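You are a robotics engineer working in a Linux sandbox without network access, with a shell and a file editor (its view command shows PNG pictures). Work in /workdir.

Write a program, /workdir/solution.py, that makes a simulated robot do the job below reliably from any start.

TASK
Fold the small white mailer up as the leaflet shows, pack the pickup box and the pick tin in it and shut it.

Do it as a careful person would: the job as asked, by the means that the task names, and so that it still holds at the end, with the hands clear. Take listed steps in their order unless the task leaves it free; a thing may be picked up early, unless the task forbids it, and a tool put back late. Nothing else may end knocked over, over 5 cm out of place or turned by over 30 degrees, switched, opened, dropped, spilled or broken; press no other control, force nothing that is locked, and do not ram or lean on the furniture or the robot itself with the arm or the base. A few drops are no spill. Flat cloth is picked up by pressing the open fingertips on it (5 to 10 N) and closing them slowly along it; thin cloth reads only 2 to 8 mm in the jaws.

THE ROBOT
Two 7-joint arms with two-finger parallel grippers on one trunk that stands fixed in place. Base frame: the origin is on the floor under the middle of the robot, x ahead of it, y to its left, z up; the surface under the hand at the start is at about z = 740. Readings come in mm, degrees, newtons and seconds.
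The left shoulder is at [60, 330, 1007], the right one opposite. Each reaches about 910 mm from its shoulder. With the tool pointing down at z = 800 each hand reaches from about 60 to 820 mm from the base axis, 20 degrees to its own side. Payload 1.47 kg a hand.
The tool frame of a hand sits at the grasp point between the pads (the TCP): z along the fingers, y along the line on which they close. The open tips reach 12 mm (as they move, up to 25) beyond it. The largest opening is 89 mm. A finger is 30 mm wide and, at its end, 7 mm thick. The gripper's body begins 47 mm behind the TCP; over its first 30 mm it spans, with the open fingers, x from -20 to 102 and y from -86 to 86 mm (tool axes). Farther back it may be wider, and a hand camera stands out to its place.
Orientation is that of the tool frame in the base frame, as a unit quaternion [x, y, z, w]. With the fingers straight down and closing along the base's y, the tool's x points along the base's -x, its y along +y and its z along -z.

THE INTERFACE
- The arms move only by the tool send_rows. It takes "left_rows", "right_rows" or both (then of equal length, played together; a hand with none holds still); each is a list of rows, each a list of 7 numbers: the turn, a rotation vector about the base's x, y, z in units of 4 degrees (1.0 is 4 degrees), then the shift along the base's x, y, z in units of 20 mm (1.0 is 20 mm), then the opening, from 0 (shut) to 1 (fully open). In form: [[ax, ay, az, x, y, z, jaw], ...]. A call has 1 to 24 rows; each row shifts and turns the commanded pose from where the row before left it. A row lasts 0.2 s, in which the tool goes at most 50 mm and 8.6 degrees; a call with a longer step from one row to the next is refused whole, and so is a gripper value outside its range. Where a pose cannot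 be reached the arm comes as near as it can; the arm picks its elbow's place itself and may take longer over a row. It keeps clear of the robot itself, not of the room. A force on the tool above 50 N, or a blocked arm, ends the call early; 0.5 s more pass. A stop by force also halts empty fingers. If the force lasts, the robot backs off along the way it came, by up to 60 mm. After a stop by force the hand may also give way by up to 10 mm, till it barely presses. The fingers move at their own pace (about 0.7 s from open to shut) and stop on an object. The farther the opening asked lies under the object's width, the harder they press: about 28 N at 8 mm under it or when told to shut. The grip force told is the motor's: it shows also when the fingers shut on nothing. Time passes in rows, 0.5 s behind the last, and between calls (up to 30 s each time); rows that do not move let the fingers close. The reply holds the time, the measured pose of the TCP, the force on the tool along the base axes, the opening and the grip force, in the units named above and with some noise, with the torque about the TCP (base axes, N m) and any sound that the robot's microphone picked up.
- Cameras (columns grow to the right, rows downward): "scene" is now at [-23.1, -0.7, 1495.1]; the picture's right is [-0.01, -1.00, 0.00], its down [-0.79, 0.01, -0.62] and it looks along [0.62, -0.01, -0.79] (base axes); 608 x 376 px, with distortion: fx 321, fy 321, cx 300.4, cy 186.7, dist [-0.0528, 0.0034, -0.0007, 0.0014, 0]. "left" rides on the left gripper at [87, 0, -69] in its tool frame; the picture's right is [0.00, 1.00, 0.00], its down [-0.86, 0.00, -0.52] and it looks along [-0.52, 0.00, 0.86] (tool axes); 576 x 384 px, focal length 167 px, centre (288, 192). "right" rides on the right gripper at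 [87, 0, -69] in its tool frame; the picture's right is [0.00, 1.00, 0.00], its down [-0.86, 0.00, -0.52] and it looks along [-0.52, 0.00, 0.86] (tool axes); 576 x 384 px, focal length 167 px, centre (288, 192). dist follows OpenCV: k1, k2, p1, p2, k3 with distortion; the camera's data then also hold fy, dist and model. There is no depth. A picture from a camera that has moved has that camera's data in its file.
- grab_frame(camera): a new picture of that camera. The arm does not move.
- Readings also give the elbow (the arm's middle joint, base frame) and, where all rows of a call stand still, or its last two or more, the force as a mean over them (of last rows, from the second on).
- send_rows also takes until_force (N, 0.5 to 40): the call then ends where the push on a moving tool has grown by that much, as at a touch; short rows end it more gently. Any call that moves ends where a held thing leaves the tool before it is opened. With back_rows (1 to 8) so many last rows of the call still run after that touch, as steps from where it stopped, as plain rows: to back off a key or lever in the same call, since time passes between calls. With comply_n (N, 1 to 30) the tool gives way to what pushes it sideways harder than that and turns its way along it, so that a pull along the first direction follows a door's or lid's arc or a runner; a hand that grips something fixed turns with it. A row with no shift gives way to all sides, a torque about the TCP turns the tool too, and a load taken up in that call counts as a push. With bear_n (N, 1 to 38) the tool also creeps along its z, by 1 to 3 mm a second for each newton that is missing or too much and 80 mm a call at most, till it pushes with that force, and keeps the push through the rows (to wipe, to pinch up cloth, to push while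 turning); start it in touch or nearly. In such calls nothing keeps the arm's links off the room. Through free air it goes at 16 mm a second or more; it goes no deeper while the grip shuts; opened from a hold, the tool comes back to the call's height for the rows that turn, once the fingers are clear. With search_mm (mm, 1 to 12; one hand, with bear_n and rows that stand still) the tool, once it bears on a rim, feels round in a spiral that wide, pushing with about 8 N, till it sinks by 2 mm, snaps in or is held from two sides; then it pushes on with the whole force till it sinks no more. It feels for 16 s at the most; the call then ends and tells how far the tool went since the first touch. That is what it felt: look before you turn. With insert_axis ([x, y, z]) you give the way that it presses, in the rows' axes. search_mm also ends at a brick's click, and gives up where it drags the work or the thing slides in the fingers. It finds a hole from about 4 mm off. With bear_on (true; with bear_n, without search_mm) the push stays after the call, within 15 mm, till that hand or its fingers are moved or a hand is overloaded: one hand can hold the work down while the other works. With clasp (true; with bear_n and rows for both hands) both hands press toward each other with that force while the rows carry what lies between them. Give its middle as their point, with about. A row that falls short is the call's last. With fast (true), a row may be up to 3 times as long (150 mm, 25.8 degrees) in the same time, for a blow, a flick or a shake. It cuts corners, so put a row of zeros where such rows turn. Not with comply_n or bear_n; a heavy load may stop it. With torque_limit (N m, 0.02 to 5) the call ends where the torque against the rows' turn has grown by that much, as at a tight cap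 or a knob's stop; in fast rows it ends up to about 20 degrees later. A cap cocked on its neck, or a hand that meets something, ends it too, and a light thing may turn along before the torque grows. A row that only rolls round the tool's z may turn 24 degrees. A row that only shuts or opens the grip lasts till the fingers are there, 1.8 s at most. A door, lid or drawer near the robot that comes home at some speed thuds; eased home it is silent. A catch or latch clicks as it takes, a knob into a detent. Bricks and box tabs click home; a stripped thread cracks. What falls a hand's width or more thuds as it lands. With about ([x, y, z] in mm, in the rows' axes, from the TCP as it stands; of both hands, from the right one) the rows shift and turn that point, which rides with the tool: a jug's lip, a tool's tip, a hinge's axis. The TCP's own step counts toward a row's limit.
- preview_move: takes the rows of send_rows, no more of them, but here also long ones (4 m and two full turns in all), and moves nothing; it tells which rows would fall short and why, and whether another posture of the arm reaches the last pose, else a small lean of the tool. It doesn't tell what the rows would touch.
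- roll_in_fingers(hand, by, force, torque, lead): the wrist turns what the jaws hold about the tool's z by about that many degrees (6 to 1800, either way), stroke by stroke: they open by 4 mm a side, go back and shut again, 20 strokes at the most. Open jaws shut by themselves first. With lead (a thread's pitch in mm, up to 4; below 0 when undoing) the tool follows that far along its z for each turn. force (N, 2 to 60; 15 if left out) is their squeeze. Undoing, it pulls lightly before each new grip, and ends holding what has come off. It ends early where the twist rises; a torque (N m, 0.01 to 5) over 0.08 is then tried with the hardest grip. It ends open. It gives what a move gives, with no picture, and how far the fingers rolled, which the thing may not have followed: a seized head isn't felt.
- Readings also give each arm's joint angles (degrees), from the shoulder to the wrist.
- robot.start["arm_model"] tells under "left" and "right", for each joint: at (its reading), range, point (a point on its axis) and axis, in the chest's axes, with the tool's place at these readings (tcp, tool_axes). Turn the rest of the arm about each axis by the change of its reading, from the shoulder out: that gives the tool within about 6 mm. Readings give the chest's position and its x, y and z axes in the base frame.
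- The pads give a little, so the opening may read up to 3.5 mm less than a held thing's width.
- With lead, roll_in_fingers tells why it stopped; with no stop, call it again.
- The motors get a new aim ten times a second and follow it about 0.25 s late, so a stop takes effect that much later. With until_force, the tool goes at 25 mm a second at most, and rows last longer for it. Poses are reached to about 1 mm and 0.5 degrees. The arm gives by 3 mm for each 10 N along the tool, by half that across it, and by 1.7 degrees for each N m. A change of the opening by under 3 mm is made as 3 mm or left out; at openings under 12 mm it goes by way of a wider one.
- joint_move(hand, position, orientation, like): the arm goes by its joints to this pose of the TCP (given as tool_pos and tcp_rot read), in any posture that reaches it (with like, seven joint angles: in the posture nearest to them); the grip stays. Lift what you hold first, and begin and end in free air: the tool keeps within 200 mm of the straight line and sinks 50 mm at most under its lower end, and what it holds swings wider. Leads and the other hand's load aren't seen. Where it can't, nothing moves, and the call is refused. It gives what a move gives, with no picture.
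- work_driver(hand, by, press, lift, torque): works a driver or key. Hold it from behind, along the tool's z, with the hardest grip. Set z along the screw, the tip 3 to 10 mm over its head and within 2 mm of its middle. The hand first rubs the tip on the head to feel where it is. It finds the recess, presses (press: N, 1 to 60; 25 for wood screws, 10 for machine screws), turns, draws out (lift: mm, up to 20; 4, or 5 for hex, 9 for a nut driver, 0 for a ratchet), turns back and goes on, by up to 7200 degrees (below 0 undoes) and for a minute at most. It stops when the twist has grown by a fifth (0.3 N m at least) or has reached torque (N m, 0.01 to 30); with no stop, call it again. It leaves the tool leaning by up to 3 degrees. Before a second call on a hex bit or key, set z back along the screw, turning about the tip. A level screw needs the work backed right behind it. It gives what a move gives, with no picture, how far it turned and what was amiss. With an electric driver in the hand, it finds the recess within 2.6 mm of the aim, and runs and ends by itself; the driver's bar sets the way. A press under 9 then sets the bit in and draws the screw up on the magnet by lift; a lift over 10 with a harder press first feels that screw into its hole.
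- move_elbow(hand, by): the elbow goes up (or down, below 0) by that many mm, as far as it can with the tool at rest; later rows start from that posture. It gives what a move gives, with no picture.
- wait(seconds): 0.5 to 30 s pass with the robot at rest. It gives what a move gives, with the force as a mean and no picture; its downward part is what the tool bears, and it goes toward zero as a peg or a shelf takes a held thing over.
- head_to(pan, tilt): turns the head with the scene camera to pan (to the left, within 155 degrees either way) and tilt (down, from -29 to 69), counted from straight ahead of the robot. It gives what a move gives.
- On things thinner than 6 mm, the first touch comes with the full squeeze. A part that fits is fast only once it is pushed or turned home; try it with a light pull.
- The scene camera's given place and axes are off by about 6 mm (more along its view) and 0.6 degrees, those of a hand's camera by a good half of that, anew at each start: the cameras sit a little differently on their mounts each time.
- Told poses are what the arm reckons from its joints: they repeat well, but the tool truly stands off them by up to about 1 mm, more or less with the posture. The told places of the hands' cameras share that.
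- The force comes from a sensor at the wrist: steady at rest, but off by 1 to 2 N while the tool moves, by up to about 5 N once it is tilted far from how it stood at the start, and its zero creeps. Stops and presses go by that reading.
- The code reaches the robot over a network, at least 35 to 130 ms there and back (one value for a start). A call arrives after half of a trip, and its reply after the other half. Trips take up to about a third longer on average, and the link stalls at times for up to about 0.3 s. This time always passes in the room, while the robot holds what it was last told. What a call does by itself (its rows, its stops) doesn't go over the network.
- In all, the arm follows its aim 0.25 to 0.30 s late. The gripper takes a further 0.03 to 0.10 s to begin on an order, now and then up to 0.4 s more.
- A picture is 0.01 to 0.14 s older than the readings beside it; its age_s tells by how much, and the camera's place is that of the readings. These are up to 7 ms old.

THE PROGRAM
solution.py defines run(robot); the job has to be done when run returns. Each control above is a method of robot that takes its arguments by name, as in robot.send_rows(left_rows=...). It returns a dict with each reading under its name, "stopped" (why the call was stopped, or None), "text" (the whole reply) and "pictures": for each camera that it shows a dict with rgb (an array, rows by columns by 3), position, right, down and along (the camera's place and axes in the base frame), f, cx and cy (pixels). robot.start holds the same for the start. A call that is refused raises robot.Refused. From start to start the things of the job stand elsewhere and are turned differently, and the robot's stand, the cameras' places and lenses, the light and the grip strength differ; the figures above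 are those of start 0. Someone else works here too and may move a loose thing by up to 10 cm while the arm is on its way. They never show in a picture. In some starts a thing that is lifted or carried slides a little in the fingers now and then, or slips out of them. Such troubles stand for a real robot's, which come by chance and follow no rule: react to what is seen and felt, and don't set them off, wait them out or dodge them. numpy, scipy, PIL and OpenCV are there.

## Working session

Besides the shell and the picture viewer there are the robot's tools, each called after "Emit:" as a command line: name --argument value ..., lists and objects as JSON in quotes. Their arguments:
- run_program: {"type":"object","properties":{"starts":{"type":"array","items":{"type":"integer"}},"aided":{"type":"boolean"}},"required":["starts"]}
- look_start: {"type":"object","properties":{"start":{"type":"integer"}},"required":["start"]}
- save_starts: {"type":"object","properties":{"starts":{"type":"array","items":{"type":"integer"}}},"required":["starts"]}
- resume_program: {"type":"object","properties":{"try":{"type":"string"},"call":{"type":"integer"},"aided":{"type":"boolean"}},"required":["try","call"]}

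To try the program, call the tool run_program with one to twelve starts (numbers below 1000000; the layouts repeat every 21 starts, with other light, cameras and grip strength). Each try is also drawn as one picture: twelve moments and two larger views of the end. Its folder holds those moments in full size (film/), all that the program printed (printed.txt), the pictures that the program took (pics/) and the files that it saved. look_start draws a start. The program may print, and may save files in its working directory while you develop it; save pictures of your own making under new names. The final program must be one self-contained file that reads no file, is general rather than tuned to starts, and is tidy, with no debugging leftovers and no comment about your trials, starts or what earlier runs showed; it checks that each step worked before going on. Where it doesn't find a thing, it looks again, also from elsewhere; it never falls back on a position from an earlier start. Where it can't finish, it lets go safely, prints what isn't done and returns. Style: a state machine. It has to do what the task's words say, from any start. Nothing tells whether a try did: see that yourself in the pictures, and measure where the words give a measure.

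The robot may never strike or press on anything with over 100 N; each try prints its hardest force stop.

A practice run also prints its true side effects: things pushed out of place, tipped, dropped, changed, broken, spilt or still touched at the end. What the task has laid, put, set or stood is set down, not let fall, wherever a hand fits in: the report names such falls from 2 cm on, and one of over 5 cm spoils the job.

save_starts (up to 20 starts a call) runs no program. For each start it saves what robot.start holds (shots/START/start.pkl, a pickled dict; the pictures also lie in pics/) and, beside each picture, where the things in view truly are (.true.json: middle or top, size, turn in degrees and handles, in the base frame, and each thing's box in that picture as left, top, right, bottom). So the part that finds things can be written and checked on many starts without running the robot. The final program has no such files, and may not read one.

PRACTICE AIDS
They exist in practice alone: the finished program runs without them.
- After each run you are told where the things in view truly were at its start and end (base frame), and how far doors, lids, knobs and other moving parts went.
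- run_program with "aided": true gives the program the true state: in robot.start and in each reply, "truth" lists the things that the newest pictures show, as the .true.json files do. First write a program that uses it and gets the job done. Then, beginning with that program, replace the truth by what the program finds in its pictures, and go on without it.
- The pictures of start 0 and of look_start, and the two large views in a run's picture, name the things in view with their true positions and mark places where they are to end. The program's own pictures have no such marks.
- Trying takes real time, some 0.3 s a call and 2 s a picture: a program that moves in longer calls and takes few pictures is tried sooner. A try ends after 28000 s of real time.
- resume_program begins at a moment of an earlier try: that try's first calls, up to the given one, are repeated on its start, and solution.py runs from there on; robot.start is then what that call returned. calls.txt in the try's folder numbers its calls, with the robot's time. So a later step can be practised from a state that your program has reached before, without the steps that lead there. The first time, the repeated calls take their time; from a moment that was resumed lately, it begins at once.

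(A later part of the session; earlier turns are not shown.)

```bash
cd /workdir; cat src/p1_base.py src/p2_arms.py
```

```text
"""Folds the small white mailer as its leaflet shows, packs the pickup box and the pick tin, and shuts it.

Lengths are in mm, angles in degrees, forces in N. Most moves are written in the mailer's frame: its origin
lies on the table under the middle of the base, u (x) points to the lid, v (y) to the left and z up;
w is the distance from the middle toward the side that is being worked on.
"""
import math
import re
from collections import Counter
from dataclasses import dataclass
from enum import Enum, auto
from typing import NamedTuple

import cv2
import numpy as np
from scipy.optimize import least_squares
from scipy.spatial.transform import Rotation

TABLE = 740.0
X, Y, Z = np.eye(3)
LEFT, RIGHT = 1, -1
HANDS = (LEFT, RIGHT)
NAME = {LEFT: "left", RIGHT: "right"}


class Setback(Exception):
    """A step did not work out."""


def require(condition, complaint):
    if not condition:
        raise Setback(complaint)


# ---------------------------------------------------------------- geometry

def vec(*values):
    return np.array(values, float)


def unit(v):
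    return np.asarray(v, float) / np.linalg.norm(v)


def sind(angle):
    return math.sin(math.radians(angle))


def cosd(angle):
    return math.cos(math.radians(angle))


def wrap(angle, period=360):
    return (angle + period / 2) % period - period / 2


def heading(angle):
    return vec(cosd(angle), sind(angle), 0)


def turn(axis, angle):
    return cv2.Rodrigues(unit(axis) * math.radians(angle))[0]


class Place(NamedTuple):
    """A frame that lies on the table."""
    x: float
    y: float
    yaw: float = 0.0

    @property
    def axes(self):
        return turn(Z, self.yaw)

    def to_base(self, points):
        return np.asarray(points, float) @ self.axes.T + vec(self.x, self.y, TABLE)

    def to_local(self, points):
        return (np.asarray(points, float) - vec(self.x, self.y, TABLE)) @ self.axes

    def toward(self, other, share):
        return Place(self.x + share * (other.x - self.x), self.y + share * (other.y - self.y),
                     self.yaw + share * wrap(other.yaw - self.yaw))

    def distance(self, other):
        return math.hypot(other.x - self.x, other.y - self.y)


# ---------------------------------------------------------------- the things

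CARD = 3.0
RIM = 62.0


def mailer_cut():
    """The blank's panels: name -> (parent, point on the crease, direction of the crease, outline when flat)."""
    def across(half):
        return half + [(u, -v) for u, v in reversed(half)]

    cut = {
        "base": (None, None, None, across([(-54, 88.2), (54, 88.2)])),
        "front": ("base", (-54, 0), Y, across([(-101.5, 0.1), (-104.5, 8), (-112.4, 11), (-112.4, 85), (-54, 85)])),
        "back": ("base", (54, 0), -Y, across([(54, 85), (113.2, 85)])),
        "lid": ("back", (113.2, 0), -Y, across([(113.2, 77.2), (218, 77.2)])),
        "flap": ("lid", (218, 0), -Y, across([(218, 72), (253.5, 72), (264.5, 65.5), (270, 54)])),
    }
    ear = [(56.5, 85), (110, 85), (109.5, 108), (95.3, 134.5), (56.5, 134.5)]
    wing = [(115, 77.2), (118, 87.5), (124, 98.5), (134, 109), (147, 119.5), (159, 126.5), (193, 126.5), (211, 77.2)]
    for s in HANDS:
        for name, parent, w, outline in (
                ("front ear", "front", 85, [(-u, v) for u, v in ear]),
                ("back ear", "back", 85, ear),
                ("wing", "lid", 77.2, wing),
                ("outer", "base", 88.2, [(-55.3, 88.2), (55.3, 88.2), (55.3, 147.5), (-55.3, 147.5)]),
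                ("top", ("outer", s), 147.2, [(-51.3, 147.2), (51.3, 147.2), (51.3, 154.1), (-51.3, 154.1)]),
                ("inner", ("top", s), 154.1, [(-51.8, 154.1), (51.8, 154.1), (47.8, 211), (-47.8, 211)])):
            cut[name, s] = (parent, (0, s * w), s * X, [(u, s * v) for u, v in outline])
    return cut


CUT = mailer_cut()


class Face(NamedTuple):
    """A flat face of a thing."""
    corners: np.ndarray
    normal: np.ndarray
    firm: bool = True  # Its edges are known well enough to measure the thing's place by.
    plain: bool = True  # It shows the thing's own tint, not the glow of the table.


def mailer_faces(folds, loose=()):
    """Both faces of each panel, with the creases bent by the angles in folds. Loose panels may stand otherwise."""
    poses, faces = {}, []
    for name, (parent, point, axis, outline) in CUT.items():
        rot, shift, firm = poses.get(parent, (np.eye(3), vec(0, 0, CARD / 2), True))
        if folds.get(name):
            bend, pivot = turn(axis, folds[name]), vec(*point, 0)
            rot, shift = rot @ bend, rot @ (pivot - bend @ pivot) + shift
        firm = firm and name not in loose
        poses[name] = rot, shift, firm
        middle = np.c_[outline, np.zeros(len(outline))] @ rot.T + shift
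        for normal in (rot[:, 2], -rot[:, 2]):
            plain = normal[2] > 0.5 or normal @ (middle.mean(0) - RIM / 2 * Z) < 0
            faces += [Face(middle + side * CARD / 2 * normal, normal, firm, plain) for side in ((1,) if plain else (1, -1))]
    return faces


def prism_faces(outline, bottom, top):
    low, high = (np.c_[outline, np.full(len(outline), z)] for z in (bottom, top))
    return [Face(high, Z)] + [Face(np.array([low[i - 1], low[i], high[i], high[i - 1]]),
                                   unit(np.cross(low[i] - low[i - 1], Z))) for i in range(len(low))]


@dataclass(eq=False)
class Item:
    """A thing to be packed. Its own x runs along the fingers' width, its y across the jaws."""
    name: str
    faces: list
    tint: tuple  # range of its warmth, see View
    mark: str  # the colour that nothing else has
    width: float
    radius: float
    yaws: tuple  # the turns in which it looks different


BOX = Item("pickup box", prism_faces([(46, 21), (-46, 21), (-46, -21), (46, -21)], 0, 19), (-9, -0.25), "teal",
           42, 50, tuple(range(-180, 0, 10)))
TIN = Item("pick tin", prism_faces([25 * heading(a)[:2] for a in range(0, 360, 15)], 8, 16), (0.2, 9), "orange",
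           50, 25, (0,))
CARD_TINT = (-9, -0.2)


# ---------------------------------------------------------------- moving

TIP = 24.0  # from the TCP to the ends of the shut fingers
OPEN = 89.0
JOINT_STIFFNESS = vec(430, 520, 800, 800, 400, 400, 400)  # N m / rad


class Way(NamedTuple):
    """A waypoint: where the ends of the shut fingers are, the tool's axes and the opening. None: as before."""
    tip: object = None
    rot: object = None
    jaw: float = None
    step: float = 40.0  # the longest row
    rows: int = 1  # the fewest rows

    def but(self, **changes):
        return self._replace(**changes)


def tool(along, camera):
    """Tool axes with the fingers along one direction and the camera's side toward another."""
    z = unit(along)
    x = unit(camera - z * np.dot(camera, z))
    return np.column_stack([x, np.cross(z, x), z])


def upright(camera, toward=X, lean=0):
    """Fingers down, with the wrist leaning toward a direction."""
    return turn(np.cross(Z, toward), lean) @ tool(-Z, camera)


def shortfall(jaw):
    """How far the finger ends draw back at this opening."""
    return 54.3 - math.sqrt(55 ** 2 - (jaw / 2 - 8.5) ** 2)


def jaws_at(point, rot, jaw, step=40.0):
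    """The waypoint that has the middle between the open finger ends at this point."""
    return Way(np.asarray(point, float) + shortfall(jaw) * rot[:, 2], rot, jaw, step)


def against(point, normal, rot, step=40.0):
    """The waypoint at which the shut fingers rest at this point on a face with this normal."""
    a, b = rot[:, 0] @ normal, rot[:, 1] @ normal
    offset = 15 * math.tanh(5 * a) * rot[:, 0] + 7 * math.tanh(5 * b) * rot[:, 1]
    return Way(point + offset + normal * (15 * abs(a) + 7 * abs(b) - offset @ normal), rot, 0, step)


class Chain:
    """The kinematics of one arm in the base frame."""

    def __init__(self, start, hand):
        model, origin, axes = start["arm_model"][NAME[hand]], start["chest position"], np.array(start["chest axes"])
        self.zero, self.range = np.array(model["at"]), np.array(model["range"])
        self.points, self.axes = np.array(model["point"]) @ axes + origin, np.array(model["axis"]) @ axes
        self.tcp = np.array(model["tcp"]) @ axes + origin
        self.rot = Rotation.from_matrix((np.array(model["tool_axes"]) @ axes).T).as_matrix()
        self.hand = hand

    def forward(self, joints):
        """The TCP, the tool's axes, and a point on each joint's axis and its direction."""
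        rot, shift, points, axes = np.eye(3), np.zeros(3), np.zeros((7, 3)), np.zeros((7, 3))
        for i in range(7):
            points[i], axes[i] = rot @ self.points[i] + shift, rot @ self.axes[i]
            bend = turn(axes[i], joints[i] - self.zero[i])
            rot, shift = bend @ rot, bend @ (shift - points[i]) + points[i]
        return rot @ self.tcp + shift, rot @ self.rot, points, axes

    def posture(self, tcp, rot):
        """Joint angles for this pose with the elbow up and the wrist unflipped."""
        camera = self.hand * math.degrees(math.atan2(rot[1, 0], rot[0, 0]))
        wanted = vec(0, 20, 15, 110, 0, 50, wrap(camera + 35) - 15)
        joints = wanted.copy()
        for k in range(60):
            at, axes_now, points, axes = self.forward(joints)
            error = np.r_[(tcp - at) / 300, cv2.Rodrigues(rot @ axes_now.T)[0].ravel()]
            jacobian = np.vstack([np.cross(axes, at - points).T / 300, axes.T])
            inverse = jacobian.T @ np.linalg.inv(jacobian @ jacobian.T + 1e-3 * np.eye(6))
            change = inverse @ error + (k < 45) * 0.3 * (np.eye(7) - inverse @ jacobian) @ np.radians(wanted - joints)
            joints += np.degrees(change * min(1, 0.4 / (np.abs(change).max() + 1e-9)))
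            joints = np.clip(joints, self.range[:, 0] + 2, self.range[:, 1] - 2)
        return joints


class Arms:
    """Moves both arms along waypoints that are given in a frame on the table."""

    def __init__(self, robot):
        self.robot, self.reply = robot, robot.start
        self.frame = Place(0, 0)
        self.chains = {hand: Chain(robot.start, hand) for hand in HANDS}
        self.ordered = {hand: self.measured(hand) for hand in HANDS}
        self.jaws = {hand: self.width(hand) for hand in HANDS}
        self.clicks = 0

    def reading(self, hand, name):
        return np.asarray(self.reply[f"{NAME[hand]}_{name}"], float)

    def measured(self, hand):
        return self.reading(hand, "tool_pos"), Rotation.from_quat(self.reading(hand, "tcp_rot")).as_matrix()

    def width(self, hand):
        return float(self.reading(hand, "width"))

    def force(self, hand):
        return self.reading(hand, "contact_force") @ self.frame.axes

    def local(self, tcp, rot):
        return self.frame.to_local(tcp + TIP * rot[:, 2]), self.frame.axes.T @ rot

    def in_base(self, way):
        rot = self.frame.axes @ way.rot
        return self.frame.to_base(way.tip) - TIP * rot[:, 2], rot

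    def aim(self, hand):
        """The waypoint that the hand was last sent to."""
        return Way(*self.local(*self.ordered[hand]), self.jaws[hand])

    def tip(self, hand):
        """Where the hand's finger ends are."""
        return self.local(*self.measured(hand))[0]

    def give(self, hand, force):
        """How far the arm gives way to this force on the finger ends."""
        tcp, rot, points, axes = self.chains[hand].forward(self.reading(hand, "joint angles"))
        jacobian = (np.cross(axes, tcp + TIP * rot[:, 2] - points) @ self.frame.axes).T / 1000
        return 1000 * (jacobian / JOINT_STIFFNESS) @ jacobian.T @ force

    def rows_for(self, routes):
        """Cuts the hands' routes into rows that keep step with each other."""
        now, rows = {hand: self.aim(hand) for hand in routes}, []
        for k in range(max(map(len, routes.values()))):
            legs, count = {}, 1
            for hand, route in routes.items():
                way, old = route[k] if k < len(route) else Way(), now[hand]
                new = Way(*(old[i] if way[i] is None else way[i] for i in range(3)))
                shift, spin = np.asarray(new.tip, float) - old.tip, Rotation.from_matrix(new.rot @ old.rot.T)
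                legs[hand], now[hand] = (old, shift, spin.as_rotvec(), new.jaw), new.but(tip=old.tip + shift)
                count = max(count, way.rows, math.ceil(np.linalg.norm(shift) / way.step - 1e-6),
                            math.ceil(math.degrees(spin.magnitude()) / 7 - 1e-6))
            rows += [{hand: Way(old.tip + shift * i / count, cv2.Rodrigues(spin * i / count)[0] @ old.rot, jaw)
                      for hand, (old, shift, spin, jaw) in legs.items()} for i in range(1, count + 1)]
        return rows

    def send(self, rows, **options):
        """Plays up to 24 rows; tells why they were stopped, if they were."""
        lists, ordered, jaws = {}, dict(self.ordered), dict(self.jaws)
        for row in rows:
            for hand in rows[0]:
                way = row.get(hand) or Way(*self.local(*ordered[hand]), jaws[hand])
                (tcp, rot), (old_tcp, old_rot) = self.in_base(way), ordered[hand]
                spin = np.degrees(Rotation.from_matrix(rot @ old_rot.T).as_rotvec())
                lists.setdefault(f"{NAME[hand]}_rows", []).append(
                    np.r_[spin / 4, (tcp - old_tcp) / 20, np.clip(way.jaw / OPEN, 0, 1)].tolist())
                ordered[hand], jaws[hand] = (tcp, rot), way.jaw
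        self.reply = self.robot.send_rows(**lists, **options)
        self.ordered, self.jaws = ordered, jaws
        self.clicks += self.reply["text"].count("click")
        if self.reply["stopped"]:
            touch = "as much as was asked" in self.reply["text"]
            self.ordered.update({hand: self.measured(hand) for hand in (rows[0] if touch else HANDS)})
            return "touch" if touch else "loss" if "held thing" in self.reply["text"] else "block"
        return None

    def move(self, routes, holding=False, **options):
        """Takes the hands along their routes (hand -> waypoints). True if until_force ended the move."""
        rows, jolts = self.rows_for(routes), 0
        while rows:
            before = {hand: self.aim(hand) for hand in HANDS}
            bearing = [hand for hand in HANDS if hand not in routes and np.linalg.norm(self.force(hand)) > 8]
            stop = self.send(rows[:24], **options)
            if stop == "touch":
                return True
            if stop is None:
                rows = rows[24:]
                continue
            # The move goes on after a jolt to the hand that holds the mailer down, or when loose card left the jaws.
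            row, name = re.search(r"stopped in row (\d+) \((\w+) hand", self.reply["text"]).groups()
            if stop == "block":
                jolts += 1
                require(jolts < 3 and name in map(NAME.get, bearing), f"the {name} hand was blocked")
            else:
                require(not holding, "the thing slipped out of the fingers")
            rest = rows[max(int(row) - 1 - (stop == "block"), 0):]
            still = {hand: [before[hand].but(step=4)] for hand in HANDS if hand not in routes}
            rows = self.rows_for({hand: [Way()] * len(still) + [rest[0][hand]] for hand in routes} | still) + rest[1:]
        for hand in routes:
            if np.linalg.norm(self.tip(hand) - self.aim(hand).tip) > 10 + 1.5 * np.linalg.norm(self.force(hand)):
                self.ordered[hand] = self.measured(hand)
                raise Setback(f"the {NAME[hand]} hand fell short of its aim")
        return False

    def go(self, hand, *ways, **options):
        return self.move({hand: ways}, **options)

    def shift(self, hand, by, step=40.0, **options):
        return self.go(hand, Way(self.aim(hand).tip + by, step=step), **options)

    def repose(self, hand, way):
        """Takes a hand in free air to this waypoint, by its joints unless its posture is already about right."""
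        tcp, rot = self.in_base(way)
        joints = self.chains[hand].posture(tcp, rot)
        if np.abs(joints - self.reading(hand, "joint angles")).max() > 35:
            self.reply = self.robot.joint_move(hand=NAME[hand], position=tcp.tolist(), like=joints.tolist(),
                                               orientation=Rotation.from_matrix(rot).as_quat().tolist())
            self.ordered[hand] = self.measured(hand) if self.reply["stopped"] else (tcp, rot)
            require(not self.reply["stopped"], "a hand was blocked")
        else:
            self.go(hand, way)

    def push(self, hand, force, zero, along=np.eye(3)):
        """Leans the fingers on what they touch until they exert this force, as far as it lies along these axes."""
        size = np.linalg.norm(force)
        for _ in range(4):
            missing = along.T @ along @ (force + self.force(hand) - zero)
            if np.linalg.norm(missing) < max(1.2, 0.12 * size):
                break
            self.shift(hand, self.give(hand, missing * min(1, size / np.linalg.norm(missing))), step=4)
        return (zero - self.force(hand)) @ force / size

    def hold_down(self, hand, point, rot, force, sideways=(0, 0)):
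        """Presses the shut fingers down on the card at this point."""
        tip = np.asarray(point, float) + (15 * abs(rot[2, 0]) + 1.5 * abs(rot[2, 1])) * Z
        self.go(hand, Way(tip + 22 * Z, rot, 0), Way(tip + 9 * Z, step=14))
        zero = self.force(hand)
        self.go(hand, Way(tip + 3 * Z), Way(tip - self.give(hand, force * Z), step=6))
        require(self.push(hand, vec(*sideways, -force), zero) > force / 2 and abs(self.tip(hand)[2] - tip[2]) < 8,
                "the fingers did not come to bear on the mailer")
```

```bash
cd /workdir; cat src/p3_eyes.py src/p4_plan.py
```

```text
# ---------------------------------------------------------------- seeing

FRINGE = 0.4  # pixels by which a colour spreads beyond its edge


class Chart:
    """A grid over the table's plane; rows run along x and columns along y."""

    def __init__(self, x_range, y_range, cell):
        self.low, self.cell = vec(x_range[0], y_range[0]), cell
        self.x, self.y = np.meshgrid(np.arange(*x_range, cell), np.arange(*y_range, cell), indexing="ij")
        self.points = np.stack([self.x, self.y, np.full(self.x.shape, TABLE)], -1)

    def cells(self, points):
        return ((np.asarray(points)[..., :2] - self.low) / self.cell)[..., ::-1]

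    def cover(self, outlines):
        return painted(self.x.shape, [self.cells(outline) for outline in outlines])


def painted(shape, outlines):
    """A mask of the polygons, which are given as (column, row)."""
    mask = np.zeros(shape, np.uint8)
    for outline in outlines:
        cv2.fillPoly(mask, [np.round(np.clip(outline, -5000, 5000) * 16).astype(np.int32)], 1, shift=4)
    return mask


def grown(mask, cells):
    return cv2.dilate(mask, cv2.getStructuringElement(cv2.MORPH_ELLIPSE, (2 * cells + 1, 2 * cells + 1)))


def sampled(image, pixels, outside=np.nan):
    flat = np.asarray(pixels, np.float32).reshape(-1, pixels.shape[-2], 2)
    values = cv2.remap(image.astype(np.float32), flat, None, cv2.INTER_LINEAR, borderValue=outside)
    return values.reshape(pixels.shape[:-1])


class View:
    """A picture. Its warmth is log(red / blue) less that of the wooden table: card is colder, the tin warmer."""

    def __init__(self, camera, picture, mounts, edge=None):
        self.camera, self.picture, self.mounts = camera, picture, mounts
        self.position = np.asarray(picture["position"], float)
        self.axes = Rotation.from_matrix([picture["right"], picture["down"], picture["along"]]).as_matrix()
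        self.rgb = cv2.GaussianBlur(picture["rgb"].astype(np.float32), (0, 0), 0.6) + 2
        self.edge = edge or table_edge(self)
        table = self.project(Chart((self.edge + 15, self.edge + 290), (-450, 450), 6).points)
        self.warmth, self.green = np.log(self.rgb[..., 0] / self.rgb[..., 2]), np.log(self.rgb[..., 1] / self.rgb[..., 0])
        warmth, green, red = (sampled(image, table) for image in (self.warmth, self.green, self.rgb[..., 0]))
        require(np.isfinite(warmth).sum() > 100, "the table is out of the camera's view")
        lit = red > 0.6 * np.nanpercentile(red, 80)
        wood = lit & (np.abs(warmth - np.percentile(warmth[lit], 80)) < 0.12)
        self.warmth -= np.median(warmth[wood])
        self.green -= np.median(green[wood])
        self.brightness = self.rgb.max(-1) / np.median(red[wood])
        self.dark = (self.brightness < 0.27) & (self.green < 0.55)

    def project(self, points, mount=None):
        """Pixels of points in the base frame; mount tells how the camera sits off its told pose."""
        mount = self.mounts[self.camera] if mount is None else mount
        local = (points - self.position) @ (cv2.Rodrigues(np.radians(mount[3:]))[0] @ self.axes).T + mount[:3]
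        depth = np.maximum(local[..., 2], 1)
        x, y = local[..., 0] / depth, local[..., 1] / depth
        lens = self.picture
        if lens.get("dist") is not None:
            k1, k2, p1, p2, k3 = lens["dist"]
            r = np.minimum(x * x + y * y, 3)
            scale = 1 + r * (k1 + r * (k2 + r * k3))
            x, y = (x * scale + 2 * p1 * x * y + p2 * (r + 2 * x * x),
                    y * scale + p1 * (r + 2 * y * y) + 2 * p2 * x * y)
        return np.stack([lens["cx"] - 0.5 + lens["f"] * x, lens["cy"] - 0.5 + lens.get("fy", lens["f"]) * y], -1)

    def tinted(self, tint):
        return (self.warmth > tint[0]) & (self.warmth < tint[1]) & ~self.dark

    def wooden(self):
        return self.tinted((-0.16, 0.25))

    def marked(self, mark):
        """The pixels in the colour that tells an item from all else on the table."""
        if mark == "teal":
            return (self.green > 0.3) & ~self.dark
        return (self.green < -0.08) & (self.brightness > 0.5)

    def spot(self, item, near, span):
        """Where an item lies within span (x, y) of near, and the match. Its shape in the picture depends on its place."""
        for reach in (span, (30, 30)):
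            near = self.search(item.faces, item.tint, near, reach, item.yaws, 2.5, item.mark)[0]
        yaws = near.yaw + np.linspace(-8, 8, 9) if len(item.yaws) > 1 else item.yaws
        return self.search(item.faces, item.tint, near, (5, 5), yaws, 2.5 if self.camera == "scene" else 1, item.mark)

    def covering(self, outline):
        """The pixels within a polygon in the base frame, as far as it lies before the camera."""
        points = np.vstack([np.linspace(a, b, 30) for a, b in zip(outline, np.roll(outline, -1, 0))])
        ahead = points[(points - self.position) @ self.axes[2] > 15]
        return painted(self.dark.shape, [self.project(ahead)] if len(ahead) else [])

    def facing(self, faces, place):
        eye = place.to_local(self.position)
        return sorted((face for face in faces if (eye - face.corners[0]) @ face.normal > 0),
                      key=lambda face: -np.linalg.norm(eye - face.corners.mean(0)))

    def silhouette(self, faces, place):
        return painted(self.dark.shape, [self.project(place.to_base(face.corners)) for face in faces])

    def outline(self, faces, place):
        """Points on the firm edges where the thing's tint ends, and the normals in the picture that point out of it."""
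        points, ahead, plain, mask = [], [], [], np.zeros(self.dark.shape)
        for face in self.facing(faces, place):
            mask[self.silhouette([face], place) > 0] = 1 if face.plain else -1
            for a, b in zip(face.corners, np.roll(face.corners, 1, 0)) if face.firm else ():
                count = max(1, round(np.linalg.norm(b - a) / 5))
                points += [a + (b - a) * (k + 0.5) / count for k in range(count)]
                ahead += [unit(b - a)] * count
                plain += [face.plain] * count
        points = np.array(points)
        pixels = self.project(place.to_base(points))
        along = self.project(place.to_base(points + ahead)) - pixels
        normals = along[:, ::-1] * (1, -1) / (np.linalg.norm(along, axis=1, keepdims=True) + 1e-9)
        plus, minus = (sampled(mask, pixels[:, None] + normals[:, None] * k * vec(2, 3.5, 5)[:, None]) for k in (1, -1))
        outward, inward = ((inside[:, 0] > 0.8) & np.where(plain, np.abs(outside).max(1) < 0.2, outside[:, 0] < -0.8)
                           for inside, outside in ((minus, plus), (plus, minus)))
        keep = outward | inward
        return points[keep], (normals * np.where(outward, 1, -1)[:, None])[keep]

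    def edges(self, pixels, normals, tint, span):
        """How far out along each normal the tint gives way to the table: nan where it doesn't, inf where hidden."""
        offsets = np.arange(-span - 2, span + 2.01, 0.5)
        probes = pixels[:, None] + normals[:, None] * offsets[:, None]
        sign = 1 if tint[1] < 0 else -1
        warmth = sampled(self.warmth, probes) * sign
        rise = np.nan_to_num(warmth[:, 6:-2] - warmth[:, 2:-6])
        rise[~(np.abs(warmth[:, 8:]) < 0.2)] = 0
        best = np.argmax(rise - 0.06 * np.abs(offsets[4:-4]) / span, 1)
        found = np.full(len(pixels), np.nan)
        for i in np.flatnonzero(rise[np.arange(len(best)), best] > 0.12):
            slope = np.diff(warmth[i, best[i]:best[i] + 9])
            if np.isfinite(slope).all():
                found[i] = np.average(offsets[best[i]:best[i] + 8] + 0.25, weights=np.maximum(slope, 0) ** 2) - FRINGE
        near = probes[:, np.abs(offsets) <= 3]
        found[~(sampled(self.dark, near).max(1) < 0.3)] = np.inf
        return found

    def search(self, faces, tint, near, span, yaws, cell=5, mark=None):
        """Where, within span (x, y) of near, a patch of that tint has the thing's shape, and the match (1 at best)."""
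        size = max(np.abs(face.corners).max() for face in faces) * 1.2 + 40
        low, high = np.subtract(near[:2], span), np.add(near[:2], span)
        chart = Chart((low[0] - size, high[0] + size), (low[1] - size, high[1] + size), cell)
        stencil = Chart((near.x - size, near.x + size), (near.y - size, near.y + size), cell)
        pixels = self.project(chart.points)
        marked = self.marked(mark) if mark else np.zeros_like(self.dark)
        patch, table, colour = (sampled(mask, pixels, 0) for mask in (self.tinted(tint) | marked, self.wooden() & ~marked, marked))

        def share(image, mask):
            return cv2.matchTemplate(np.float32(image), np.float32(mask / mask.sum()), cv2.TM_CCORR)

        best = (-1, near)
        for yaw in yaws:
            place = Place(near.x, near.y, yaw)
            shape = stencil.cover([self.shadow(place.to_base(face.corners)) for face in faces])
            match = share(patch, shape & grown(1 - shape, 6)) * share(table, grown(shape, 4) - shape)
            if mark:
                match *= np.minimum(share(colour * (chart.x > self.edge), shape) / 0.15, 1)
            _, score, _, (column, row) = cv2.minMaxLoc(match)
            best = max(best, (score, Place(low[0] + row * cell, low[1] + column * cell, yaw)))
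        return best[1], best[0]

    def shadow(self, points):
        """Where the rays through these points meet the table."""
        drop = np.maximum(self.position[2] - points[:, 2:], 20)
        return self.position + (points - self.position) * (self.position[2] - TABLE) / drop


def fit(views, faces, tint, place, calibrate=False):
    """Lays the thing's outline on the edges in the views; gives its place and the share of the outline found there.

    With calibrate the cameras' mounts are fitted too, and kept if the outline is found.
    """
    mounts = dict(views[0].mounts)
    free = sorted({view.camera for view in views}) if calibrate else []
    spread = np.array([[6, 6, 6, 0.6, 0.6, 0.6] if camera == "scene" else [4, 4, 4, 0.4, 0.4, 0.4]
                       for camera in free]).ravel()
    guess = np.r_[place, np.zeros(len(spread))]

    def unpack(values):
        return Place(*values[:3]), mounts | {camera: values[3 + 6 * i:9 + 6 * i] for i, camera in enumerate(free)}

    def misfit(values, marks):
        at, fitted = unpack(values)
        errors = [((view.project(at.to_base(points), fitted[view.camera]) - pixels) * normals).sum(1)
                  for view, points, pixels, normals in marks]
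        return np.concatenate(errors + [values[3:] / spread * 0.5, (values[:3] - place) * 0.01])

    outlines = [view.outline(faces, place) for view in views]
    for span in (12, 8, 4, 3, 2):
        at, fitted = unpack(guess)
        marks, visible = [], 0
        for view, (points, normals) in zip(views, outlines):
            if len(points):
                pixels = view.project(at.to_base(points), fitted[view.camera])
                found = view.edges(pixels, normals, tint, span / 2 + 1 if view.camera == "scene" else span)
                good = np.isfinite(found)
                marks.append((view, points[good], (pixels + normals * np.nan_to_num(found, posinf=0)[:, None])[good],
                              normals[good]))
                visible += np.sum(~np.isinf(found))
        if sum(len(mark[1]) for mark in marks) < 12:
            return place, 0.0
        guess = least_squares(misfit, guess, loss="cauchy", f_scale=span / 4, args=(marks,), max_nfev=15).x
    share = np.sum(np.abs(misfit(guess, marks)[:-3 - len(spread)]) < 1.3) / visible
    at, fitted = unpack(guess)
    if calibrate and share > 0.6:
        views[0].mounts.update(fitted)
    return at, share


def table_edge(view):
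    """The x of the table's front edge, where the bright top begins."""
    chart = Chart((250, 620), (-350, 350), 2)
    red = sampled(view.rgb[..., 0], view.project(chart.points))
    return chart.x[2 + np.argmax(np.nanmedian(red[4:] - red[:-4], 1)), 0]


# ---------------------------------------------------------------- where to work

def rectangle(u0, u1, v0, v1):
    return np.array([(u0, v0, 0), (u1, v0, 0), (u1, v1, 0), (u0, v1, 0)], float)


# The room that the mailer and the fingers take on the table, and that the hands take above it.
SIDE_WALLS = rectangle(-56, 56, -213, 213)
BLANK = [SIDE_WALLS, rectangle(-113, 212, -130, 130), rectangle(212, 270, -72, 72)]
ROOM_TURNED = BLANK + [rectangle(270, 345, -25, 25), rectangle(-170, -112, -70, 50), rectangle(-100, 100, -160, 160)]
ROOM_SQUARE = [SIDE_WALLS, rectangle(-125, 190, -200, 200), rectangle(-22, 22, -250, 250)]
AIR_TURNED = [rectangle(270, 380, -40, 60), rectangle(-120, -30, 100, 180)]
AIR_SQUARE = [rectangle(-60, 125, -340, 340)]

TURNED_YAW = -65  # With the lid pointing to the right, its far edge is within reach.
SHOULDERS = {hand: vec(60, 330 * hand) for hand in HANDS}


class Slide(NamedTuple):
    """A move of the flat blank with a finger in each of two opposite inner corners of its outline."""
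    start: Place
    end: Place
    corners: dict


class Layout:
    """The table with what stands on it, and the places chosen for the work."""

    def __init__(self, view, edge, blank, items):
        self.edge, self.blank = edge, blank
        self.chart = Chart((edge + 15, edge + 520), (-680, 680), 4)
        wood = sampled(view.wooden(), view.project(self.chart.points), 0) > 0.5
        known = self.chart.cover([blank.to_base(outline) for outline in BLANK] + [
            view.shadow(place.to_base(face.corners)) for item, place in items.items() for face in item.faces])
        self.taken = cv2.morphologyEx(np.uint8(~wood & (grown(known, 4) == 0)), cv2.MORPH_OPEN, np.ones((4, 4)))
        self.free = cv2.distanceTransform(1 - self.taken, cv2.DIST_L2, 5) * self.chart.cell
        self.turned, self.square = min(self.choices(), key=lambda places: self.cost(*places, items))

    def choices(self):
        for y in range(-60, 121, 15):
            for back in (0, 30, 60):
                yield (Place(max(self.edge + 110, 445), y, TURNED_YAW),
                       Place(float(np.clip(500, self.edge + 60, self.edge + 140)), y - back, 0))

    def cost(self, turned, square, items):
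        room = self.room(self.blank, turned, square)
        air = self.swept(AIR_TURNED, turned) | self.swept(AIR_SQUARE, square)
        crowding = np.maximum(20 - self.free[(room | air) > 0], 0).sum() / 20
        in_way = sum(self.overlaps(room, item, place) for item, place in items.items())
        return crowding + 12 * in_way + 0.15 * abs(square.y) + 0.05 * abs(turned.y - 30)

    def swept(self, outlines, start, end=None):
        places = [start.toward(end, share) for share in np.linspace(0, 1, 12)] if end else [start]
        return self.chart.cover([place.to_base(outline) for place in places for outline in outlines])

    def room(self, flat, turned, square):
        """The room needed from now on; flat and turned are None once the mailer has left these places."""
        room = self.swept(ROOM_SQUARE, square)
        if turned:
            room |= self.swept(ROOM_TURNED, turned) | self.swept([SIDE_WALLS], turned, square)
        if flat:
            room |= self.swept(BLANK, flat, turned)
        return room

    def footprint(self, item, place):
        return self.chart.cover([place.to_base(item.faces[0].corners)])

    def overlaps(self, room, item, place):
        return bool((grown(self.footprint(item, place), 1) & room).any())

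    def spot_for(self, item, place, hand, room):
        """The nearest place for an item that is clear of this room and leaves space for the hand."""
        clear = cv2.distanceTransform(1 - room, cv2.DIST_L2, 5) * self.chart.cell
        x, y = self.chart.x, self.chart.y
        good = ((clear > item.radius + 20) & (self.free > item.radius + 45) & (x > self.edge + 70)
                & (np.hypot(x - SHOULDERS[hand][0], y - SHOULDERS[hand][1]) < 660) & (hand * y > 0))
        require(good.any(), f"there is no room for the {item.name}")
        nearest = np.argmin(np.where(good, np.hypot(x - place.x, y - place.y), np.inf))
        return Place(x.flat[nearest], y.flat[nearest], place.yaw)

    def strain(self, slide):
        """By how much a slide comes too near to the limits of the table or the arms."""
        worst = -np.inf
        for share in np.linspace(0, 1, 7):
            place = slide.start.toward(slide.end, share)
            at = {hand: place.to_base(slide.corners[hand])[:2] for hand in HANDS}
            worst = max(worst, at[RIGHT][1] - at[LEFT][1] - 10, *(self.edge + 8 - p[0] for p in at.values()),
                        *(np.linalg.norm(p - SHOULDERS[hand]) - 690 for hand, p in at.items()))
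        return worst

    def best_slide(self, start, end):
        slides = [Slide(start, end, {hand: hand * vec(u, v, 0) for hand in HANDS})
                  for v in (140, -140) for u in (-71, 71)]
        return min(slides, key=self.strain)

    def next_slide(self, start):
        """A slide to the turned place, or to a place on the way if no pair of corners serves all along."""
        direct = self.best_slide(start, self.turned)
        if self.strain(direct) <= 0:
            return direct
        stops = [Place(self.edge + x, start.toward(self.turned, 0.5).y, start.toward(self.turned, share).yaw)
                 for x in range(110, 201, 15) for share in (0, 0.25, 0.5, 0.75, 1)]
        firsts = [self.best_slide(start, stop) for stop in stops]
        first = min(firsts, key=lambda slide: max(self.strain(slide), self.strain(self.best_slide(slide.end, self.turned))))
        return min(first, direct, key=self.strain)
```

```bash
cd /workdir; sed -n 1,380p src/p5_job.py
```

```text
# ---------------------------------------------------------------- hand poses at the mailer

def behind(point, out, lean, jaw=0, depth=0, step=12):
    """Pushing toward the base from the direction out, the wrist leaning away from it.

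    The point is on the front edge of the shut fingers, or on the far pad of the open ones, depth above its end.
    """
    rot = upright(Y if out[0] else X, out, lean)
    across = np.sign(rot[:, 1] @ out) * (-jaw / 2 if jaw else 6.5)
    return jaws_at(np.asarray(point, float) + across * rot[:, 1] + depth * rot[:, 2], rot, jaw, step)


def on_end_wall(end, v, angle, lean, out=1.5, step=12):
    """Pushing near the top of the back or front wall as it stands at this angle."""
    up, outward = vec(end * cosd(angle), 0, sind(angle)), vec(end * sind(angle), 0, -cosd(angle))
    radius = np.interp(angle, (100, 140), (50, 52))
    return behind(vec(end * 54, v, 1.5) + radius * up + out * outward, end * X, lean, step=step)


def on_ear(side, end, angle, step=15):
    """Pushing an ear as it stands at this angle; the wrist leans clear of the lid and of the other hand."""
    if end > 0:
        swing, lean = np.interp(angle, (0, 30, 60, 90, 120), (0, 10, 30, 60, 85)), np.interp(angle, (30, 120), (35, 28))
    else:
        swing, lean = np.interp(angle, (60, 150), (0, -50)), np.interp(angle, (60, 150), (20, 25))
    along, normal = vec(-end * sind(angle), side * cosd(angle), 0), vec(end * cosd(angle), side * sind(angle), 0)
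    rot = upright(side * Y, vec(-sind(swing), side * cosd(swing), 0), lean)
    return against(vec(end * 56, side * 85, 24) + 36 * along + 1.5 * normal, normal, rot, step)


def at_side_wall(side, w, z, lean=0, step=15):
    """The inner edge of the shut finger ends at (w, z), the wrist leaning outward."""
    rot = upright(-side * Y, side * Y, lean)
    return Way(vec(0, side * w, z) - 15 * rot[:, 0], rot, 0, step)


def astride(side, inner, z, outer, lean=0, step=8):
    """The jaws across a side wall: the inner pad's end at (inner, z), the outer one's at w = outer."""
    jaw = (outer - inner) / cosd(lean)
    middle = vec(0, side * (inner + outer) / 2, z - jaw / 2 * sind(lean))
    return jaws_at(middle, upright(-X, side * Y, lean), jaw, step)


def lid_axes(tilt):
    """Along the lid from its hinge, and out of its inner face. The lid is shut at a tilt of 0 and upright at 90."""
    return vec(-cosd(tilt), 0, sind(tilt)), vec(-sind(tilt), 0, -cosd(tilt))


def on_lid(tilt, along, v=0, depth=0):
    up, inward = lid_axes(tilt)
    return vec(54.6, v, 60.7) + along * up + depth * inward


def on_flap(tilt, fold, along, clear=0):
    """A point on the flap's outer face, or clear of it."""
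    ahead, inward = lid_axes(tilt - fold)
    return on_lid(tilt, 104.8) + along * ahead - (1.5 + clear) * inward


def beside_lid(side, tilt, w, depth, jaw, swing=0, step=15):
    """Reaching in from the side with the jaws across the lid; the front pad ends at w, depth before the lid.

    The wrist is swung round to the front by swing.
    """
    up, inward = lid_axes(tilt)
    wrist, front = cosd(swing) * side * Y + sind(swing) * inward, cosd(swing) * inward - sind(swing) * side * Y
    rot = tool(-wrist * cosd(18) - up * sind(18), up)
    return jaws_at(on_lid(tilt, 55, side * w, depth) - jaw / 2 * front, rot, jaw, step)


def spanning(rear, front, step):
    """The left hand from above, with the ends of its two pads at these points."""
    return jaws_at((rear + front) / 2, tool(np.cross(Y, rear - front), -Y), np.linalg.norm(rear - front), step)


def over_crease(tilt, fold):
    """One pad on the lid and one on the flap, which keeps the flap folded as the lid comes down."""
    return spanning(on_lid(tilt, np.interp(tilt, (70, 92), (78, 91)), 0, -1.5), on_flap(tilt, fold, 33), 12)


def backward(slope):
    return vec(cosd(slope), 0, -sind(slope))


# ---------------------------------------------------------------- the job

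class State(Enum):
    SURVEY = auto()
    TURN_BLANK = auto()
    LIFT_LID = auto()
    BACK_WALL = auto()
    FRONT_WALL = auto()
    SQUARE_UP = auto()
    RIGHT_EARS = auto()
    LEFT_EARS = auto()
    LEFT_WALL = auto()
    RIGHT_WALL = auto()
    PACK_BOX = auto()
    PACK_TIN = auto()
    WINGS = auto()
    SHUT_LID = auto()
    DONE = auto()


class Job:
    """The state machine. Each step looks, acts, checks the result and names the next state, or raises Setback."""

    ATTEMPTS = 4

    def __init__(self, robot):
        self.robot, self.arms = robot, Arms(robot)
        self.mounts = {camera: np.zeros(6) for camera in ("scene", "left", "right")}
        self.edge = self.layout = self.mailer = None
        self.folds, self.loose, self.items = {}, set(), {}
        self.state, self.setbacks = State.SURVEY, Counter()

    def run(self):
        while self.state is not State.DONE:
            try:
                self.state = self.step()
            except (Setback, self.robot.Refused) as trouble:
                print(f"{self.state.name}: {trouble}")
                self.setbacks[self.state] += 1
                self.let_go()
                if self.setbacks[self.state] >= self.ATTEMPTS:
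                    print("Not done:", ", ".join(s.name for s in State if self.state.value <= s.value < State.DONE.value))
                    return
        print("The mailer is folded, packed and shut.")

    def step(self):
        return {
            State.SURVEY: self.survey,
            State.TURN_BLANK: self.turn_blank,
            State.LIFT_LID: self.lift_lid,
            State.BACK_WALL: self.back_wall,
            State.FRONT_WALL: self.front_wall,
            State.SQUARE_UP: self.square_up,
            State.RIGHT_EARS: lambda: self.ears(RIGHT, State.LEFT_EARS),
            State.LEFT_EARS: lambda: self.ears(LEFT, State.LEFT_WALL),
            State.LEFT_WALL: self.left_wall,
            State.RIGHT_WALL: self.right_wall,
            State.PACK_BOX: self.pack_box,
            State.PACK_TIN: self.pack_tin,
            State.WINGS: self.wings,
            State.SHUT_LID: self.shut_lid,
        }[self.state]()

    # ---- looking

    def view(self, camera):
        return View(camera, self.robot.grab_frame(camera=camera)["pictures"][camera], self.mounts, self.edge)

    def locate(self, *hands):
        """Measures where the mailer is with these hands' cameras, and works in its frame from now on."""
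        faces = mailer_faces(self.folds, self.loose)
        views = [self.view(NAME[hand]) for hand in hands]
        place, share = fit(views, faces, CARD_TINT, self.mailer)
        if share < 0.6:
            views.append(self.view("scene"))
            yaws = self.mailer.yaw + np.arange(-48, 49, 6)
            guesses = [view.search(faces, CARD_TINT, self.mailer, (140, 140), yaws)[0] for view in views]
            place, share = max([(place, share)] + [fit(views, faces, CARD_TINT, guess) for guess in guesses],
                               key=lambda result: result[1])
            require(share > 0.45, "the mailer is not to be seen")
        self.mailer = self.arms.frame = place
        return views

    def bare(self, views, otherwise):
        """Whether the table shows where the mailer would, if its creases stood otherwise."""
        table = rectangle(self.edge + 8, self.edge + 330, -420, 420) + TABLE * Z
        wood = total = 0
        for view in views:
            region = view.silhouette(mailer_faces(self.folds | otherwise), self.mailer) & view.covering(table)
            region = (region > grown(view.silhouette(mailer_faces(self.folds), self.mailer), 3)) & ~view.dark
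            wood, total = wood + np.sum(region & view.wooden()), total + np.sum(region)
        return total < 30 or wood / total > 0.6

    def find(self, item, views):
        """Where the item lies on the table, by the first of these views that shows it, or None."""
        near, span = (self.items[item], (130, 130)) if self.items[item] else (Place(self.edge + 200, 0), (200, 600))
        for view in views:
            place, match = view.spot(item, near, span)
            if match > (0.25 if view.camera == "scene" else 0.55):
                return place
        return None

    # ---- hands

    def park(self, hand, camera=90):
        """Takes a hand up and aside, into a good posture. Its camera's heading: 0 ahead, 90 outward, -90 inward."""
        self.arms.frame = Place(min(self.mailer.x - 50, self.edge + 90), self.mailer.y)
        tip = self.arms.aim(hand).tip
        spot = vec(0, hand * 270, 250)
        self.arms.go(hand, Way(vec(tip[0], tip[1], max(tip[2], 130))), Way(spot))
        self.arms.repose(hand, Way(spot, upright(heading(hand * camera))))
        self.arms.frame = self.mailer

    def let_go(self):
        """Opens the jaws a little and draws both hands back along their fingers."""
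        for hand in HANDS:
            try:
                tip, rot = self.arms.local(*self.arms.measured(hand))
                jaw = np.clip(self.arms.width(hand) + 12, 70 * (tip[2] > 90), OPEN)
                self.arms.go(hand, Way(tip, rot, jaw, rows=2), Way(tip - (tip[2] < 200) * 90 * rot[:, 2], step=15))
            except (Setback, self.robot.Refused) as trouble:
                print(f"While letting go: {trouble}")

    def prise(self, hand, edge, out, radius, jaw, lean, force, top):
        """Lifts a flat panel by a pad's friction on its edge, to the angle top, and lets it spring part way back."""
        arms = self.arms

        def pad(clear, z, step):
            return behind(edge + clear * out + z * Z, out, lean, jaw, step=step)

        arms.go(hand, pad(12, 40, 40), pad(12, 9, 15))
        zero = arms.force(hand)
        touch = pad(0, 0, 4)
        arms.go(hand, pad(12, 0, 4), touch, touch.but(tip=touch.tip - arms.give(hand, force * out)))
        arms.push(hand, -force * out - 3 * Z, zero, np.array([out, Z]))
        require((arms.force(hand) - zero) @ out > 0.6 * force, "the finger did not find the card's edge")
        start, first = arms.aim(hand).tip, math.degrees(16 / radius)
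        arms.go(hand, *(Way(start + radius * ((cosd(a) - 1) * out + sind(a) * Z), step=4 if a <= first else 10)
                        for a in (*np.linspace(0, first, 3)[1:], *np.linspace(first, top, 6)[1:])), Way(rows=2))
        load = arms.force(hand)
        arms.go(hand, pad(15, radius * sind(top), 20), Way(rows=2))
        require(np.linalg.norm(load - arms.force(hand)) > 0.8, "the card's edge slipped off the finger")

    def crease(self, hand, end, v, arc, last):
        """Bends an end wall far over, so that it springs back to about upright."""
        arms = self.arms
        zero = arms.force(hand)
        arms.go(hand, *(on_end_wall(end, v, angle, lean) for angle, lean in arc + ((120, 40), (140, 33), (155, 28))))
        for angle in last:
            if np.linalg.norm(arms.force(hand) - zero) < 27:
                arms.go(hand, on_end_wall(end, v, angle, 25, step=5))
        resisted = np.linalg.norm(arms.force(hand) - zero) > 4
        arms.go(hand, *(on_end_wall(end, v, angle, lean, 4, 20) for angle, lean in ((150, 30), (120, 40), (90, 42))),
                behind((end * 115, v, 45), end * X, 42, step=20))
        require(resisted, "the wall was not under the finger")

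    def steady(self, hand):
        """One hand holds the base down, leaning out of the other's way."""
        rot = upright(hand * Y, hand * Y, 20)
        self.arms.go(hand, Way((-10, hand * 60, 120), rot, 0))
        self.arms.hold_down(hand, (0, hand * 30, CARD), rot, 22)

    @staticmethod
    def lookout(hand):
        return Way((0, hand * 150, 150), upright(hand * Y), 0)

    # ---- finding things and making room

    def survey(self):
        arms = self.arms
        arms.frame = Place(0, 0)
        for hand in HANDS:
            arms.repose(hand, Way((340, hand * 500, 250), upright(hand * Y)))
        self.robot.head_to(pan=(0, 15, -15)[self.setbacks[State.SURVEY] % 3], tilt=54)
        self.edge = None
        scene = self.view("scene")
        self.edge, faces = scene.edge, mailer_faces({})
        place, score = scene.search(faces, CARD_TINT, Place(self.edge + 180, 0), (200, 320), range(-180, 180, 6))
        require(score > 0.5, "the mailer is not to be seen")
        place = fit([scene], faces, CARD_TINT, place)[0]

        # Two views by each hand tell both where the blank is and how the cameras sit on their mounts.
        views, arms.frame = [scene], Place(min(place.x, self.edge + 150, 580), place.y)
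        for cameras in ({hand: hand * Y for hand in HANDS}, {hand: X for hand in HANDS}):
            arms.move({hand: [Way((0, hand * 140, 170), upright(cameras[hand]), 0), Way(rows=2)] for hand in HANDS})
            views += [self.view(NAME[hand]) for hand in HANDS]
        self.mailer, share = fit(views, faces, CARD_TINT, place, calibrate=True)
        require(share > 0.8, "the pictures of the mailer do not agree")
        self.edge = table_edge(scene)
        self.items = dict.fromkeys((BOX, TIN))
        self.items = {item: self.find(item, views) for item in self.items}
        require(all(self.items.values()), "the pickup box or the pick tin is not to be seen")
        self.layout = Layout(scene, self.edge, self.mailer, self.items)
        return State.TURN_BLANK

    def make_room(self, views):
        """Moves aside an item that lies where the mailer or the fingers are going to be; tells whether it did."""
        flat = self.mailer if self.state is State.TURN_BLANK else None
        turned = self.layout.turned if self.state.value <= State.SQUARE_UP.value else None
        room = self.layout.room(flat, turned, self.layout.square if turned else self.mailer)
        for item in self.items:
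            self.items[item] = self.find(item, views) or self.items[item]
            if not self.items[item]:
                self.look_around_for(item)
                return True
        for item, place in self.items.items():
            if self.layout.overlaps(room, item, place):
                others = sum(self.layout.footprint(other, at) for other, at in self.items.items() if other is not item)
                hand = self.pick(item)
                spot = self.layout.spot_for(item, self.arms.frame, hand, room | others)
                self.arms.go(hand, Way((0, 0, 20), step=10), holding=True)
                self.arms.frame = spot
                self.arms.go(hand, Way((0, 0, 20), step=20), holding=True)
                self.set_down(hand, item, (0, 0, 0))
                self.items[item] = spot
                self.park(hand)
                return True
        return False

    def pick(self, item):
        """Grips an item where it lies, in whose frame the arms are then; gives the hand that holds it."""
        arms = self.arms
        if not self.items[item]:
            self.look_around_for(item)
        hand = LEFT if self.items[item].y > self.mailer.y else RIGHT

        def gripped_at(place, camera):
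            return Place(place.x, place.y, camera + (item is BOX) * wrap(place.yaw - camera, 180))

        grip = gripped_at(self.items[item], hand * (-105 if item is BOX else -135))
        self.park(-hand)
        self.park(hand, hand * grip.yaw)
        jaw, heights = item.width + 26, [110, 38]
        for _ in range(6):
            arms.frame = grip
            arms.go(hand, jaws_at((0, 0, heights[0]), upright(X), jaw), Way(rows=2))
            seen = self.items[item] = self.find(item, [self.view(NAME[hand])])
            require(seen, f"the {item.name} is no longer there")
            heights = heights[1:] if seen.distance(grip) < 25 else [110, 38]
            grip = gripped_at(seen, grip.yaw)
            if not heights:
                break
        require(not heights, f"the {item.name} does not stay put")
        arms.frame = grip
        require(not arms.go(hand, jaws_at((0, 0, 26), upright(X), jaw), jaws_at((0, 0, 7), upright(X), jaw, 5),
                            until_force=6), f"a finger came down on the {item.name}")
        arms.go(hand, jaws_at((0, 0, 7), upright(X), item.width).but(jaw=0), Way(rows=2))
        require(abs(arms.width(hand) - item.width) < 4, f"the {item.name} is not squarely in the jaws")
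        return hand

    def look_around_for(self, item):
        """Searches the whole table, with the hands out of the head's view and then with the hands' cameras."""
        arms = self.arms
        for hand in HANDS:
            self.park(hand)
        arms.frame = Place(0, 0)
        arms.move({hand: [Way((340, hand * 500, 250))] for hand in HANDS})
        self.items[item] = self.find(item, [self.view("scene")])
        for y in (380, 220):
            if not self.items[item]:
                arms.move({hand: [Way((self.edge + 60, hand * y, 250), upright(X), OPEN)] for hand in HANDS})
                self.items[item] = self.find(item, [self.view(NAME[hand]) for hand in HANDS])
        require(self.items[item], f"the {item.name} is not to be seen")

    def set_down(self, hand, item, point):
        """Lowers the held item until it stands at this point, and lets go of it."""
        arms, rot = self.arms, self.arms.aim(hand).rot
        low = jaws_at(np.add(point, (0, 0, 4)), rot, item.width, 5).but(jaw=0)
        arms.go(hand, low, holding=True, until_force=4)
        require(arms.tip(hand)[2] < low.tip[2] + 14, f"the {item.name} came down on something")
        tip = arms.tip(hand)
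        arms.go(hand, Way(tip, jaw=item.width + 8), Way(rows=2), Way(tip + 38 * Z, step=15))

    # ---- the end walls

    def turn_blank(self):
        arms = self.arms
        if self.make_room(self.locate(*HANDS)):
            return self.state
        slide = self.layout.next_slide(self.mailer)
        middle = slide.start.toward(slide.end, 0.5).yaw
        rots = {hand: upright(X if abs(wrap(hand * middle + 10)) < 100 else -X) for hand in HANDS}

        def fingers(spread, z, step=40):
            return {hand: Way(corner + spread * np.sign(corner) + z * Z, rots[hand], 0, step)
                    for hand, corner in slide.corners.items()}

        def move(*stations):
            arms.move({hand: [station[hand] for station in stations] for hand in HANDS})

        move(fingers(10, 150), fingers(10, 70))
        self.locate(*HANDS)
        if self.mailer.distance(slide.start) > 15:
            move(fingers(10, 150))
            raise Setback("the mailer has been moved")
```

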